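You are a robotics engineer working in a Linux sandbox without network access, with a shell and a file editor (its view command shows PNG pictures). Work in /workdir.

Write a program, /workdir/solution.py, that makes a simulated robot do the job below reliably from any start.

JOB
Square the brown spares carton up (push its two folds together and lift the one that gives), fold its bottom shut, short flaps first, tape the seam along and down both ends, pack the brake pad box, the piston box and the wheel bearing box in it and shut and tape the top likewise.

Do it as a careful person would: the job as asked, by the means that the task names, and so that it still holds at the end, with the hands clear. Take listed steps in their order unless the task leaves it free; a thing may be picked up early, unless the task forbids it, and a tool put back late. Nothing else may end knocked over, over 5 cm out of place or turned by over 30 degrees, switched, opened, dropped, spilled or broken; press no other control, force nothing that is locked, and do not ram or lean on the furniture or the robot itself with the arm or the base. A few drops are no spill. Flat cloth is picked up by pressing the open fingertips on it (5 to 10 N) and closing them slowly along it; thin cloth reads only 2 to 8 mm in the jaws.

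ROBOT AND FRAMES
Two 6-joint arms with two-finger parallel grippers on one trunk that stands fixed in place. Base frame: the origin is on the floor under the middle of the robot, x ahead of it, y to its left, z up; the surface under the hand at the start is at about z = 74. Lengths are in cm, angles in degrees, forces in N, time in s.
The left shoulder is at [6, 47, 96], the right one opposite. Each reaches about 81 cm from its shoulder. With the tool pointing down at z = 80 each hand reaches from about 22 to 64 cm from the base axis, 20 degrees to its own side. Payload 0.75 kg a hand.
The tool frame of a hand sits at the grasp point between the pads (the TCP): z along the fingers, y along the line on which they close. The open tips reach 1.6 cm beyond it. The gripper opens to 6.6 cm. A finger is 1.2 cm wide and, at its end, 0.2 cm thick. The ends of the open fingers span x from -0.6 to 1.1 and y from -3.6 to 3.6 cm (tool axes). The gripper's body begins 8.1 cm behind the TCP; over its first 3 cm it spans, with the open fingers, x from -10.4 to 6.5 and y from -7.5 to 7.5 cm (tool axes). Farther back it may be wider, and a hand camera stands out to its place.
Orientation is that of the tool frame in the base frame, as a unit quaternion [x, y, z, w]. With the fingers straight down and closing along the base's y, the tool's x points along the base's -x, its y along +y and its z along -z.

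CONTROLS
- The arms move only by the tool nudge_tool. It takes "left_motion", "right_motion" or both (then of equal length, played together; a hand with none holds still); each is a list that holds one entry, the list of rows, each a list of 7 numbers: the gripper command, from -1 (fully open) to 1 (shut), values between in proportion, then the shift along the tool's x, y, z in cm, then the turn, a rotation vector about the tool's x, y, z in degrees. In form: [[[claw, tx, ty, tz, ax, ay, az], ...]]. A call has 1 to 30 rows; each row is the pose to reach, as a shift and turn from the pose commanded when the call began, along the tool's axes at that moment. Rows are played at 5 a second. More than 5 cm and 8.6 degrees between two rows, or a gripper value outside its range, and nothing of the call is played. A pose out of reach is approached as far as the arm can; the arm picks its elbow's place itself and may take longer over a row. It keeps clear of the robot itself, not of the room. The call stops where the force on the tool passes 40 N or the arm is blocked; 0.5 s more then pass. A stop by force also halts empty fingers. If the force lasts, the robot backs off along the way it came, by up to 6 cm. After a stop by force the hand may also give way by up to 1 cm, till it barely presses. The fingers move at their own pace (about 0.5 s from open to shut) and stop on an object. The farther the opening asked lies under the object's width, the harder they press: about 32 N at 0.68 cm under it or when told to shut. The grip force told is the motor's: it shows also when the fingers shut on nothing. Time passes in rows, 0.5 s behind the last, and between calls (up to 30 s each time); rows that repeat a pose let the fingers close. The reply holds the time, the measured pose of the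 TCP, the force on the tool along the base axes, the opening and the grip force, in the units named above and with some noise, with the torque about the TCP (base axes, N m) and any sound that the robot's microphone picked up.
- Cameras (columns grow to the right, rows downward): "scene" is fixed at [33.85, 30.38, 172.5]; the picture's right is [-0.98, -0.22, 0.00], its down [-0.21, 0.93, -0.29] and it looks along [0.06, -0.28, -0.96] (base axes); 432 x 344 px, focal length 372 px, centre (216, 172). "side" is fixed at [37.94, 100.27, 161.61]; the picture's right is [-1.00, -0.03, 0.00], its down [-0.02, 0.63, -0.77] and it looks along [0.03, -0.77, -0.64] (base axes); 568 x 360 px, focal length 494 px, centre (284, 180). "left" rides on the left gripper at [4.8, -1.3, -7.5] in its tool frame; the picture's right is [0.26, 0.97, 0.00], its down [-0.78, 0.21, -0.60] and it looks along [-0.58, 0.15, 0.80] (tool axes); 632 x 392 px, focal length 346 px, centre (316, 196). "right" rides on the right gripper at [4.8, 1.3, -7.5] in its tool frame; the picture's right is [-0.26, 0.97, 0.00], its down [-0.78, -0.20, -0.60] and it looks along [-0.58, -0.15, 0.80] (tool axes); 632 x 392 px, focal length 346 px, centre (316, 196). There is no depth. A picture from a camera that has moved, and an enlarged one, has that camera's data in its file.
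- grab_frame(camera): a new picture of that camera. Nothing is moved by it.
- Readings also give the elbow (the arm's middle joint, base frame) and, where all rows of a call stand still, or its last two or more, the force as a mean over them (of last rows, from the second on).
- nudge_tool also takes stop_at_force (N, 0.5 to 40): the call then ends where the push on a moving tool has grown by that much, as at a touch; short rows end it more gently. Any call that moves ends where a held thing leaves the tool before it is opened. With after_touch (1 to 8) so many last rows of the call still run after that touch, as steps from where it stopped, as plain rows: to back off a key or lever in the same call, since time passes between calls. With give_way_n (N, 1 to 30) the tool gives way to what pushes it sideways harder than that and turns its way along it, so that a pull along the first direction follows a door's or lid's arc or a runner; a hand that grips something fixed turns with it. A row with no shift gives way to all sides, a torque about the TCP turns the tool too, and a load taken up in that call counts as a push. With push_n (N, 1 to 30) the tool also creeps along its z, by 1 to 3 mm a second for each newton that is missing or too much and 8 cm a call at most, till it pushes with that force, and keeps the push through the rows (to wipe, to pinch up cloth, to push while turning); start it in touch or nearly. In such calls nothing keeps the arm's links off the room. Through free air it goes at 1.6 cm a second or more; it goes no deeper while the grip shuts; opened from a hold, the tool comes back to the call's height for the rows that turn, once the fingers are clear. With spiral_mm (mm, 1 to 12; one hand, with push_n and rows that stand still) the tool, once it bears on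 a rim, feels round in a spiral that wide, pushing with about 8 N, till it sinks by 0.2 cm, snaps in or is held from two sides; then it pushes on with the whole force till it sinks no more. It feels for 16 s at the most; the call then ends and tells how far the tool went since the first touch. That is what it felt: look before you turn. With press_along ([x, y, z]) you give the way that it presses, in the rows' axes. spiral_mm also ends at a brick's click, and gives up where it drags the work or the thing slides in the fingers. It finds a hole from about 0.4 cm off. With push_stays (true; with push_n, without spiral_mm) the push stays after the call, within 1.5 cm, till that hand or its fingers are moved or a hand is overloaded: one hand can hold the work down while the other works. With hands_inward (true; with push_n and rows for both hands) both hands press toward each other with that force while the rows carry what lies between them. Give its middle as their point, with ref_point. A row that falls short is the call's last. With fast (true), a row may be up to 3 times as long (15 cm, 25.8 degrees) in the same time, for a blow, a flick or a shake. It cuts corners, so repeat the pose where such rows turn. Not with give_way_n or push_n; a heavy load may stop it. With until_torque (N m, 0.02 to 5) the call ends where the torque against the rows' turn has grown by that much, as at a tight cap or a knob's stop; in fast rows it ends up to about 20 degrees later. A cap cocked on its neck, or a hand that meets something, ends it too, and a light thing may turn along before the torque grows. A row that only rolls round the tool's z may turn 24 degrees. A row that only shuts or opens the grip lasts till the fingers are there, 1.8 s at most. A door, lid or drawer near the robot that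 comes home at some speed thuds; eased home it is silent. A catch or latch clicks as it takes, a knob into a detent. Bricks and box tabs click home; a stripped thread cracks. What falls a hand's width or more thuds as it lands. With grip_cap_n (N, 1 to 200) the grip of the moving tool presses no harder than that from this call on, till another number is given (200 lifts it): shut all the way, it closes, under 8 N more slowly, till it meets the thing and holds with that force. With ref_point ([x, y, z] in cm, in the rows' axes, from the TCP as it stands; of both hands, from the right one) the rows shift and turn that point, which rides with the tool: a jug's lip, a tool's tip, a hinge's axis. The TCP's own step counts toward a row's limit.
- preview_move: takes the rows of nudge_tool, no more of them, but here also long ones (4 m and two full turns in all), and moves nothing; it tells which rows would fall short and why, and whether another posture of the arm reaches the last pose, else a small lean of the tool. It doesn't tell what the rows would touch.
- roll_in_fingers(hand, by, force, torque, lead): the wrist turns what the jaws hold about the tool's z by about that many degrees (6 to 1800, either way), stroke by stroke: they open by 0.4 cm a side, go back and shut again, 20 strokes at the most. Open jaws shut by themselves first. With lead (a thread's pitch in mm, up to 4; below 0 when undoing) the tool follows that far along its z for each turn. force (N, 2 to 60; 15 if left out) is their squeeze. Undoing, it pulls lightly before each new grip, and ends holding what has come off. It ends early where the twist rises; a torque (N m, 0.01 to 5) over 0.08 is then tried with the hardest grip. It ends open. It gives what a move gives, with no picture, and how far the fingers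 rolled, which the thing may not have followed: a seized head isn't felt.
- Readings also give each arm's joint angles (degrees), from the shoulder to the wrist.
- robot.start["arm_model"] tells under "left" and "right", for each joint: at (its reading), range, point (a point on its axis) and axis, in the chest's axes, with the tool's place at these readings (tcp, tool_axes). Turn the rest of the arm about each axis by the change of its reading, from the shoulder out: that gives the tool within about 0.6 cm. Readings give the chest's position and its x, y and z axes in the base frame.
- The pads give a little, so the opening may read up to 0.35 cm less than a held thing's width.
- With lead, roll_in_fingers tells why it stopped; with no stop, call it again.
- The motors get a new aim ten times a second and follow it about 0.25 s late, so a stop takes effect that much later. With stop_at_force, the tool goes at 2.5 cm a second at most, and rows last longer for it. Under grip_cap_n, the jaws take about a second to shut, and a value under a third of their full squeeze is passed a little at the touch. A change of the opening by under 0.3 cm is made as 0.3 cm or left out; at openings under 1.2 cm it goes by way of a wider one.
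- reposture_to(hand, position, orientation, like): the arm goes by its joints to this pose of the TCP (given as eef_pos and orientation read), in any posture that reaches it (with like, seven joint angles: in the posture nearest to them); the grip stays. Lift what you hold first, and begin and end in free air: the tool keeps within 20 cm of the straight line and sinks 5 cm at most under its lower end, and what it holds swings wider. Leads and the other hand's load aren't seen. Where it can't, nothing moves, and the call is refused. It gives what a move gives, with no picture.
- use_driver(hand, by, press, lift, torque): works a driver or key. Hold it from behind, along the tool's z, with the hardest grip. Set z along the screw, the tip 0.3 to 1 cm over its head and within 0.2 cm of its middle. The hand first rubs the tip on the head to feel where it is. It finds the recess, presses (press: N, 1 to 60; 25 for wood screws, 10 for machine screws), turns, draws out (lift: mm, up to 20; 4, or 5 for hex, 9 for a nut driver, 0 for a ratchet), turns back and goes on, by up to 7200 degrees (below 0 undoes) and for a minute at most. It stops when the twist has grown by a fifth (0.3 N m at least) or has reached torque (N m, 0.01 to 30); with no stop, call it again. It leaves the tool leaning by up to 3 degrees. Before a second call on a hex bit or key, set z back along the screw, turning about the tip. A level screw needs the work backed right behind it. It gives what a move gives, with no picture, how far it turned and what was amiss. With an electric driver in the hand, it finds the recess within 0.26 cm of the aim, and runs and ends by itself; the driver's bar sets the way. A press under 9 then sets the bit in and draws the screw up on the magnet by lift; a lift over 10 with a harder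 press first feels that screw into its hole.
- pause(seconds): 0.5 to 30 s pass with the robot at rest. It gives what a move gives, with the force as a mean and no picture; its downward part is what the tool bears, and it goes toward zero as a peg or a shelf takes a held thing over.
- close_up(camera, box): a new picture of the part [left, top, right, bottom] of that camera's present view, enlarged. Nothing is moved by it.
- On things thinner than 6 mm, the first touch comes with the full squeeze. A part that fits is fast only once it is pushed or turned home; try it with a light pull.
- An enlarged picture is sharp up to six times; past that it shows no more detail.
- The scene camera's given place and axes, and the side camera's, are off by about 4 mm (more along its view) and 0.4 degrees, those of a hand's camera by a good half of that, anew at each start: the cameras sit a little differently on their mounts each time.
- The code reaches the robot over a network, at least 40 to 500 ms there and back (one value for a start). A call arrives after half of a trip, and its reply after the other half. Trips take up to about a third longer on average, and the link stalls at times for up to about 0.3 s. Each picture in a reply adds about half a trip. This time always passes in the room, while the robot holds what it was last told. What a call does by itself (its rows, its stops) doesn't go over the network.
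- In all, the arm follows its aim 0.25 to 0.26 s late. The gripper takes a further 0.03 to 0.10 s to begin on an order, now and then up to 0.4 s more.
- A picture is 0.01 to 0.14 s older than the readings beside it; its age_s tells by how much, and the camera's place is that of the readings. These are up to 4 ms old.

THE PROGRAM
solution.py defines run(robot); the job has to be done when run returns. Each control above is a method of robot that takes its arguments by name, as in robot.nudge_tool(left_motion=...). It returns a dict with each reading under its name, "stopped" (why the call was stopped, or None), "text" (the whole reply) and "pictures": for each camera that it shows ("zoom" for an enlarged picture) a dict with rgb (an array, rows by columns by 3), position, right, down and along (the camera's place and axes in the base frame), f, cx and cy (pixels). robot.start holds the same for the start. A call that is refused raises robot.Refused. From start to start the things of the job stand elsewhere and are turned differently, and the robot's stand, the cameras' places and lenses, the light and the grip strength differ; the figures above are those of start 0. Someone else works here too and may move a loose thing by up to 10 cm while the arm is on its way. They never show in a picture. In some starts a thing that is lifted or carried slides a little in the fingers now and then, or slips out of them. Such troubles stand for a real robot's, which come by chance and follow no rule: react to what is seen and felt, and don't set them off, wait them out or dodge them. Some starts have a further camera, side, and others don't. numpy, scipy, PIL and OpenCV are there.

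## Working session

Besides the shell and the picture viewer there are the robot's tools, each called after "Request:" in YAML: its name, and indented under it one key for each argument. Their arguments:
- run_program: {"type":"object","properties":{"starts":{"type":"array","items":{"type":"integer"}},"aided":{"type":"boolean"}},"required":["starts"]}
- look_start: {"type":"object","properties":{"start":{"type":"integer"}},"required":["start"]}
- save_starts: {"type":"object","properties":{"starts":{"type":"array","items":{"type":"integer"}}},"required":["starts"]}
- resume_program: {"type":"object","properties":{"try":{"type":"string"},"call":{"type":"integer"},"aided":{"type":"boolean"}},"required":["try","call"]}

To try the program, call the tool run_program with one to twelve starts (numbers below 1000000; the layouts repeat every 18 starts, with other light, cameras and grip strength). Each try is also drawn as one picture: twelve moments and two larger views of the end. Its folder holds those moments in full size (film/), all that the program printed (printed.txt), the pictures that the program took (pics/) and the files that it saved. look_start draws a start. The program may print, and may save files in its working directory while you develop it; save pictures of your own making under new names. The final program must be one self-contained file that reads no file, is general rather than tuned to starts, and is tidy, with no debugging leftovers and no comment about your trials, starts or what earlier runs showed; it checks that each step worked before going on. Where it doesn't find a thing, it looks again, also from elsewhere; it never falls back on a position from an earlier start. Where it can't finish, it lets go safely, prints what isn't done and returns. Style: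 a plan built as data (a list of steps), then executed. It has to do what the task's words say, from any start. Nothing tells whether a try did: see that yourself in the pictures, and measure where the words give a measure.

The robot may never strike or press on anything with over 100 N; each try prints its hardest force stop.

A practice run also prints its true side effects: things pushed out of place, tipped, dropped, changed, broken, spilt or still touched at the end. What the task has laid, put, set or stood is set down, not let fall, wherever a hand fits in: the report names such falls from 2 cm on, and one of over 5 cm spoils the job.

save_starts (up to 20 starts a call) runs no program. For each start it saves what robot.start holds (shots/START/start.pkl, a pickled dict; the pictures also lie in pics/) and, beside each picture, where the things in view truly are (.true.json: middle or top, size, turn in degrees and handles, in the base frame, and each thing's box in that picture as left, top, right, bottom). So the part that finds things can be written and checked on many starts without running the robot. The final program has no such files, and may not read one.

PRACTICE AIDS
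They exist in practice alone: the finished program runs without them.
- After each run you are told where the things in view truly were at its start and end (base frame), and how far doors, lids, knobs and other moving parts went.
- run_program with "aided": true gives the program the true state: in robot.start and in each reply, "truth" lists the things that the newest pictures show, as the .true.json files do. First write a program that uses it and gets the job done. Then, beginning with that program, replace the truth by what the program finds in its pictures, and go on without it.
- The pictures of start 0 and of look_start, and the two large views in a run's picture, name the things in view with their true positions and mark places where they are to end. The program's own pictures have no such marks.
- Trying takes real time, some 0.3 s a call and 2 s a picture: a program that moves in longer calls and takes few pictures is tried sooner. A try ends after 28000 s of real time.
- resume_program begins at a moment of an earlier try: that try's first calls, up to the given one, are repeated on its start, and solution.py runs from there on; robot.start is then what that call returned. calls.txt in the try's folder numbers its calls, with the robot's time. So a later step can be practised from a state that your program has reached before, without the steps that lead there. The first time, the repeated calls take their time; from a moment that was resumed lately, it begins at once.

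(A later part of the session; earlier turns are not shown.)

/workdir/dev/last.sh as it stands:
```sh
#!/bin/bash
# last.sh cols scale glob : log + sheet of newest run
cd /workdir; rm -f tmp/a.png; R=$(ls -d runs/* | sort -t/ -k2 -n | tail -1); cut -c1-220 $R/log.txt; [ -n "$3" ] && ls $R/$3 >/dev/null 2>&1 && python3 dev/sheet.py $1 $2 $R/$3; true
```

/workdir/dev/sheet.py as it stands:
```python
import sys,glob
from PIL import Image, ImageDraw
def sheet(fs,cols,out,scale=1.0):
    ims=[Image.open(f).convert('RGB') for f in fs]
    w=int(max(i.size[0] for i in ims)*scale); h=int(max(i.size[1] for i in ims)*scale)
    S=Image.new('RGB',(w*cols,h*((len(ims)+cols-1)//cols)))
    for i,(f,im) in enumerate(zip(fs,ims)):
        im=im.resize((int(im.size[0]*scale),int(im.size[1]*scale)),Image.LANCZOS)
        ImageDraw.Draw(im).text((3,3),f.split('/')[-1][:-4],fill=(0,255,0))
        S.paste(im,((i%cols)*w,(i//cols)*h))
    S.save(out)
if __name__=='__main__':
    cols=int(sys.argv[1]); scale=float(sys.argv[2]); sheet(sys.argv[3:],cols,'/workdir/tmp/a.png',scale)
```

```bash
cd /workdir && cat dev/e45.py && cat dev/gun.py
```

```text
FROM='070_start0'
def main(b):
    T=Tape(b); P,G,look,eL,eW=T.P,T.G,T.look,T.eL,T.eW; W=-0.2
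    l=b.arms['left']; p,R=l.pose_of(l.aim); at=vec(0.8,0,1.7); tip=p+R@at
    b.go(left=[Way(tip,R,at=at),Way(tip+1.2*Z,R,at=at),Way(P(-4,1.2,-0.5),R,at=at),Way(P(-4,0,-0.5),R,force=-14*Z,at=at)],speed=1)
    T=Tape(b); P,G,eL,eW=T.P,T.G,T.eL,T.eW
    look=lambda t: T.look(t,10,9,'scene')
    b.go(right=[G(P(9,1,W),32,4*eL-8*Z)],speed=0.4); look('a0')
    b.go(right=[G(P(10.85,1,W),36,4*eL-5*Z)],speed=0.3); look('a1')
    b.go(right=[G(P(11.55,0.7,W),38,2*eL-4*Z)],speed=0.3); look('a2')
    b.go(right=[G(P(11.85,-0.5,W),40,-2*eL-4*Z)],speed=0.3); look('a3')
    b.go(right=[G(P(11.85,-1.5,W),40,-6*eL-4*Z)],speed=0.3); look('a4')
    b.go(right=[G(P(11.85,-5.5,W),40,-6*eL-4*Z)],speed=0.4); look('a5')
    for f in (30,22,15):
        b.go(right=[G(P(11.85,-5.5,W),f,-5*eL-2*Z)],speed=0.8,spin=2); look(f'b{40-f}')
def gunframe(b):
    t=b.truth['red tape gun']; return vec(*t['handles'][0]),vec(*t['centre']),t
def gunrel(b,tag=''):
    H,C,t=gunframe(b); p,R=b.arms['right'].pose
    h=R.T@(H-p); d=R.T@(C-H)
    print(f'  gun {tag} h{fm(h)} piv {math.degrees(math.atan2(d[2],-d[0])):.0f} wob {math.degrees(math.asin(d[1]/np.linalg.norm(d)))-10.25:.1f} yaw{t["yaw"]} tilt{t["tilt"]} z{t["foot_top_z"]} w{b.width("right")} M{b.reply["right_moment"]}')
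def gunmodel(b):
    H,C,t=gunframe(b); p,R=b.arms['right'].pose
    h=R.T@(H-p); d=R.T@(C-H); u=unit(vec(d[0],0,d[2])); h[1]=0
    b.mem['roller']=h+23.75*u-3.55*Y; b.mem['G']=np.column_stack([u,Y,cross(u,Y)]); b.arms['right'].load=(0.4,h+11*u+1.5*Y)
def gunR(b,travel,psi):
    u=-(Z*cos(psi)+travel*sin(psi)); v=-travel*cos(psi)+Z*sin(psi)
    return np.column_stack([u,v,cross(u,v)])@b.mem['G'].T
def gunway(b,travel,p,psi,force=None,flex=3.7):
    R=gunR(b,travel,psi); RO=b.mem['roller']; m,c=b.arms['right'].load; w=b.mem['G'][:,2]
    F=np.zeros(3) if force is None else force
    Mw=(cross(R@RO,-F)+cross(R@c,-9.81*m*Z))@(R@w)/100; D=turn(w,float(np.sign(Mw)*np.interp(abs(Mw),[0,.5,.9,1.3,2.5],[0,1.8,5.5,7,8])))
    return Way(p,R@D.T,force=F,at=D@RO)
def roller_true(b):
    H,C,t=gunframe(b); p,R=b.arms['right'].pose; d=unit(C-H); w=unit(cross(d,R[:,1])); u=turn(w,-10.25)@d; v=cross(w,u)
    return H+23.75*u-3.55*v,u,v,w
class Tape:
    def __init__(s,b):
        s.b=b; b.zoom('scene',(40,-10,88),25); s.M,s.eL,s.eW=sframe(b); b.ignore.add('red tape gun')
    def P(s,L,z,W=0): return s.M+L*s.eL+(5.25+z)*Z+W*s.eW
    def G(s,p,f,force=None): return gunway(s.b,s.eL,p,f,force)
    def look(s,tag,L=-11,half=7,cam='side'):
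        b=s.b; b.zoom(cam,s.P(L,-1),half,tag); b.state(tag,'lr'); r,u,v,w=roller_true(b); d=r-s.P(0,0)
        print('   roller L,W,z',fm((d@s.eL,d@s.eW,d[2]),2),'phi %.1f'%math.degrees(math.atan2(-u@s.eL,-u[2])),'side %.1f'%math.degrees(math.asin(u@s.eW)),'M',b.reply['right_moment'],b.width('right'))
```

Request:
resume_program:
  try: "070_start0"
  call: 154
  aided: true

```text
start 0: the program ran to its end; ended at 339 s after 21 calls; force stops 0; side effects: spares carton back bottom is still touched; spares carton front bottom is still touched; spares gun is still touched; picture: runs/071_start0/film.png
truly, at the start (base frame, cm): brown spares carton middle [44.7, -6.8, 74.2], turned -95.0 degrees; brake pad box middle [35.7, 30.8, 75.5], turned -66.0 degrees; brown spares carton inside top [40.2, -6.5, 81.8], turned -95.0 degrees; piston box middle [56.8, 17.9, 76.6], turned -100.0 degrees; wheel bearing box middle [49.8, 30.1, 75.4], turned -20.0 degrees; brown spares carton left bottom flap middle [36.5, -3.1, 74.8], turned to 0.0 degrees (shut 90.0, open 0.0); brown spares carton front bottom flap middle [35.8, -6.1, 74.2], turned to 0.0 degrees (shut 90.0, open 0.0); brown spares carton left wall middle [44.9, -3.8, 74.8], turned to 2.0 degrees (shut 90.0, open 0.0); brown spares carton back bottom flap middle [34.5, -21.0, 75.1], turned to 0.0 degrees (shut 90.0, open 0.0); brown spares carton back wall middle [43.3, -21.8, 75.1], turned to 178.0 degrees (shut 90.0, open 0.0); brown spares carton left top flap middle [53.4, -4.6, 74.8], turned to 0.0 degrees (shut 90.0, open 0.0); brown spares carton front top flap middle [53.5, -7.6, 74.2], turned to 0.0 degrees (shut 90.0, open 0.0); brown spares carton back top flap middle [52.2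, -22.6, 75.1], turned to 0.0 degrees (shut 90.0, open 0.0); leaflet middle [71.5, -12.5, 87.3], turned -109.0 degrees
truly, at the end (base frame, cm): brown spares carton middle [32.6, -11.4, 86.6], turned -98.0 degrees; brake pad box middle [35.7, 30.8, 75.5], turned -66.0 degrees; brown spares carton inside top [40.2, -12.4, 91.1], turned -98.0 degrees; piston box middle [56.8, 17.9, 76.6], turned -100.0 degrees; wheel bearing box middle [49.8, 30.1, 75.4], turned -20.0 degrees; brown spares carton front bottom flap middle [36.4, -11.9, 91.7], turned to 89.6 degrees (shut 90.0, open 0.0); brown spares carton left bottom flap middle [41.1, -5.6, 91.3], turned to 89.7 degrees (shut 90.0, open 0.0); brown spares carton back bottom flap middle [44.0, -12.9, 91.8], turned to 89.1 degrees (shut 90.0, open 0.0); brown spares carton right bottom flap middle [39.3, -19.2, 91.3], turned to 89.7 degrees (shut 90.0, open 0.0); brown spares carton left wall middle [41.6, -1.8, 86.6], turned to 90.0 degrees (shut 90.0, open 0.0); brown spares carton back wall middle [47.8, -13.4, 86.6], turned to 90.0 degrees (shut 90.0, open 0.0); red tape gun middle [38.5, -25.2, 102.0], turned 83.0 degrees; brown spares carton right wall middle [38.8, -23.0, 86.6], turned to 90.0 degrees (shut 90.0, open 0.0); brown spares carton front top flap middle [32.4, -11.4, 77.8], turned to -2.9 degrees (shut 90.0, open 0.0); brown spares carton left top flap middle [41.6, -1.8, 78.1], turned to 0.0 degrees (shut 90.0, open 0.0); brown spares carton back top flap middle [47.6, -13.4, 77.8], turned to 3.4 degrees (shut 90.0, open 0.0)
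truly, parts that move: brown spares carton left bottom flap turns from 90 (shut) to 0 (open) degrees: 0 at the start, 0 to 90 on the way, 89.7 at the end; brown spares carton front bottom flap turns from 90 (shut) to 0 (open) degrees: 0 at the start, 0 to 90.3 on the way, 89.6 at the end; brown spares carton left wall turns from 90 (shut) to 0 (open) degrees: 2 at the start, 2 to 90 on the way, 90 at the end; brown spares carton back bottom flap turns from 90 (shut) to 0 (open) degrees: 0 at the start, 0 to 90.3 on the way, 89.1 at the end; brown spares carton back wall turns from 90 (shut) to 0 (open) degrees: 178 at the start, 90 to 178 on the way, 90 at the end; brown spares carton left top flap turns from 90 (shut) to 0 (open) degrees: 0 at the start, 0 to 0 on the way, 0 at the end; brown spares carton front top flap turns from 90 (shut) to 0 (open) degrees: 0 at the start, -2.9 to 1.3 on the way, -2.9 at the end; brown spares carton back top flap turns from 90 (shut) to 0 (open) degrees: 0 at the start, -0.7 to 3.4 on the way, 3.4 at the end
```

```bash
cd /workdir && dev/last.sh 3 0.7 '[ab]*.png'
```

```text
   >> 301.2 ['heard=rip, rip']
resumed 301.2 301.2
   >> 301.2 ['heard=rip, rip']
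   >> 305.5 ['heard=rip']
   >> 309.6 ['heard=rip']
[309.6] a0 C(31.9 -13.1 86.6) y-98 t90 W(90.0) b(90 90 89 89) t(0 0 -1 2) |l(39.6 -10.0 91.7) e(0.2 0.2 -0.1) F(-2 4 22) |r(38.4 -23.2 93.3) e(0.4 -0.1 0.4) F(3 3 13)
   roller L,W,z (8.90 0.50 1.03) phi 32.6 side 1.1 M [1.4, -0.11, 0.05] 2.3
[313.8] a1 C(31.9 -13.1 86.6) y-98 t90 W(90.0) b(90 90 89 89) t(0 0 -1 2) |l(39.7 -9.9 91.7) e(0.2 0.2 -0.1) F(0 3 23) |r(37.9 -26.7 91.9) e(0.1 -1.8 -0.9) F(2 0 -2)
   roller L,W,z (17.09 0.29 -2.29) phi 22.1 side 0.4 M [-0.3, -0.01, -0.05] 2.26
[317.8] a2 C(31.9 -13.1 86.6) y-98 t90 W(90.0) b(90 90 89 89) t(0 0 -1 2) |l(39.7 -9.9 91.7) e(0.2 0.2 -0.2) F(-2 3 23) |r(37.8 -26.8 91.6) e(0.1 -1.2 -1.0) F(5 0 -1)
   roller L,W,z (15.12 0.36 -2.07) phi 29.5 side 0.2 M [-0.41, 0.14, -0.04] 2.22
[321.8] a3 C(31.9 -13.1 86.6) y-98 t90 W(90.0) b(90 90 90 89) t(0 0 -1 2) |l(39.7 -9.9 91.7) e(0.2 0.2 -0.2) F(-1 4 24) |r(37.3 -25.9 90.9) e(-0.4 0.0 -0.5) F(4 -1 -2)
   roller L,W,z (12.92 -0.32 -2.36) phi 35.4 side -0.3 M [-0.5, 0.16, 0.07] 2.22
   >> 326.4 ['heard=rip']
[326.4] a4 C(32.0 -13.1 86.6) y-98 t90 W(90.0) b(90 90 90 89) t(0 0 -2 2) |l(39.7 -9.9 91.7) e(0.2 0.2 -0.2) F(-1 3 25) |r(37.4 -26.5 89.6) e(-0.3 -0.6 -0.8) F(-2 -6 -2)
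   roller L,W,z (12.14 -0.03 -2.94) phi 38.1 side 0.2 M [-1.89, 0.33, 0.05] 2.3
   >> 330.2 ['heard=snap']
[330.2] a5 C(32.4 -12.2 86.6) y-98 t90 W(90.0) b(90 90 90 89) t(0 0 -3 3) |l(39.9 -9.8 91.7) e(0.5 0.3 -0.2) F(0 3 22) |r(37.6 -25.7 86.2) e(-0.0 0.2 -0.1) F(-1 -4 0)
   roller L,W,z (10.98 -0.76 -6.01) phi 40.5 side -1.3 M [-0.87, 0.12, -0.03] 2.3
[333.0] b10 C(32.4 -12.2 86.6) y-98 t90 W(90.0) b(90 90 90 89) t(0 0 -3 3) |l(39.9 -9.8 91.7) e(0.5 0.3 -0.2) F(-1 2 23) |r(38.2 -26.4 86.5) e(0.6 -0.5 0.2) F(-6 -8 -1)
   roller L,W,z (11.64 -0.19 -5.79) phi 30.6 side -1.1 M [-1.13, 0.37, -0.04] 2.3
[335.6] b18 C(32.4 -12.2 86.6) y-98 t90 W(90.0) b(90 90 90 89) t(0 0 -3 3) |l(39.9 -9.8 91.7) e(0.5 0.3 -0.2) F(0 1 23) |r(38.7 -27.1 86.9) e(1.1 -1.3 0.5) F(-6 -14 5)
   roller L,W,z (12.47 0.48 -5.48) phi 22.2 side 0.0 M [-1.59, 0.52, 0.18] 2.3
[337.9] b25 C(32.6 -11.4 86.6) y-98 t90 W(90.0) b(90 90 90 89) t(0 0 -3 3) |l(40.0 -9.8 91.7) e(0.5 0.3 -0.2) F(1 0 21) |r(39.0 -26.9 87.3) e(1.3 -1.0 0.9) F(-6 -13 7)
   roller L,W,z (12.18 0.59 -5.17) phi 15.7 side 0.2 M [-1.42, 0.49, 0.05] 2.3
```

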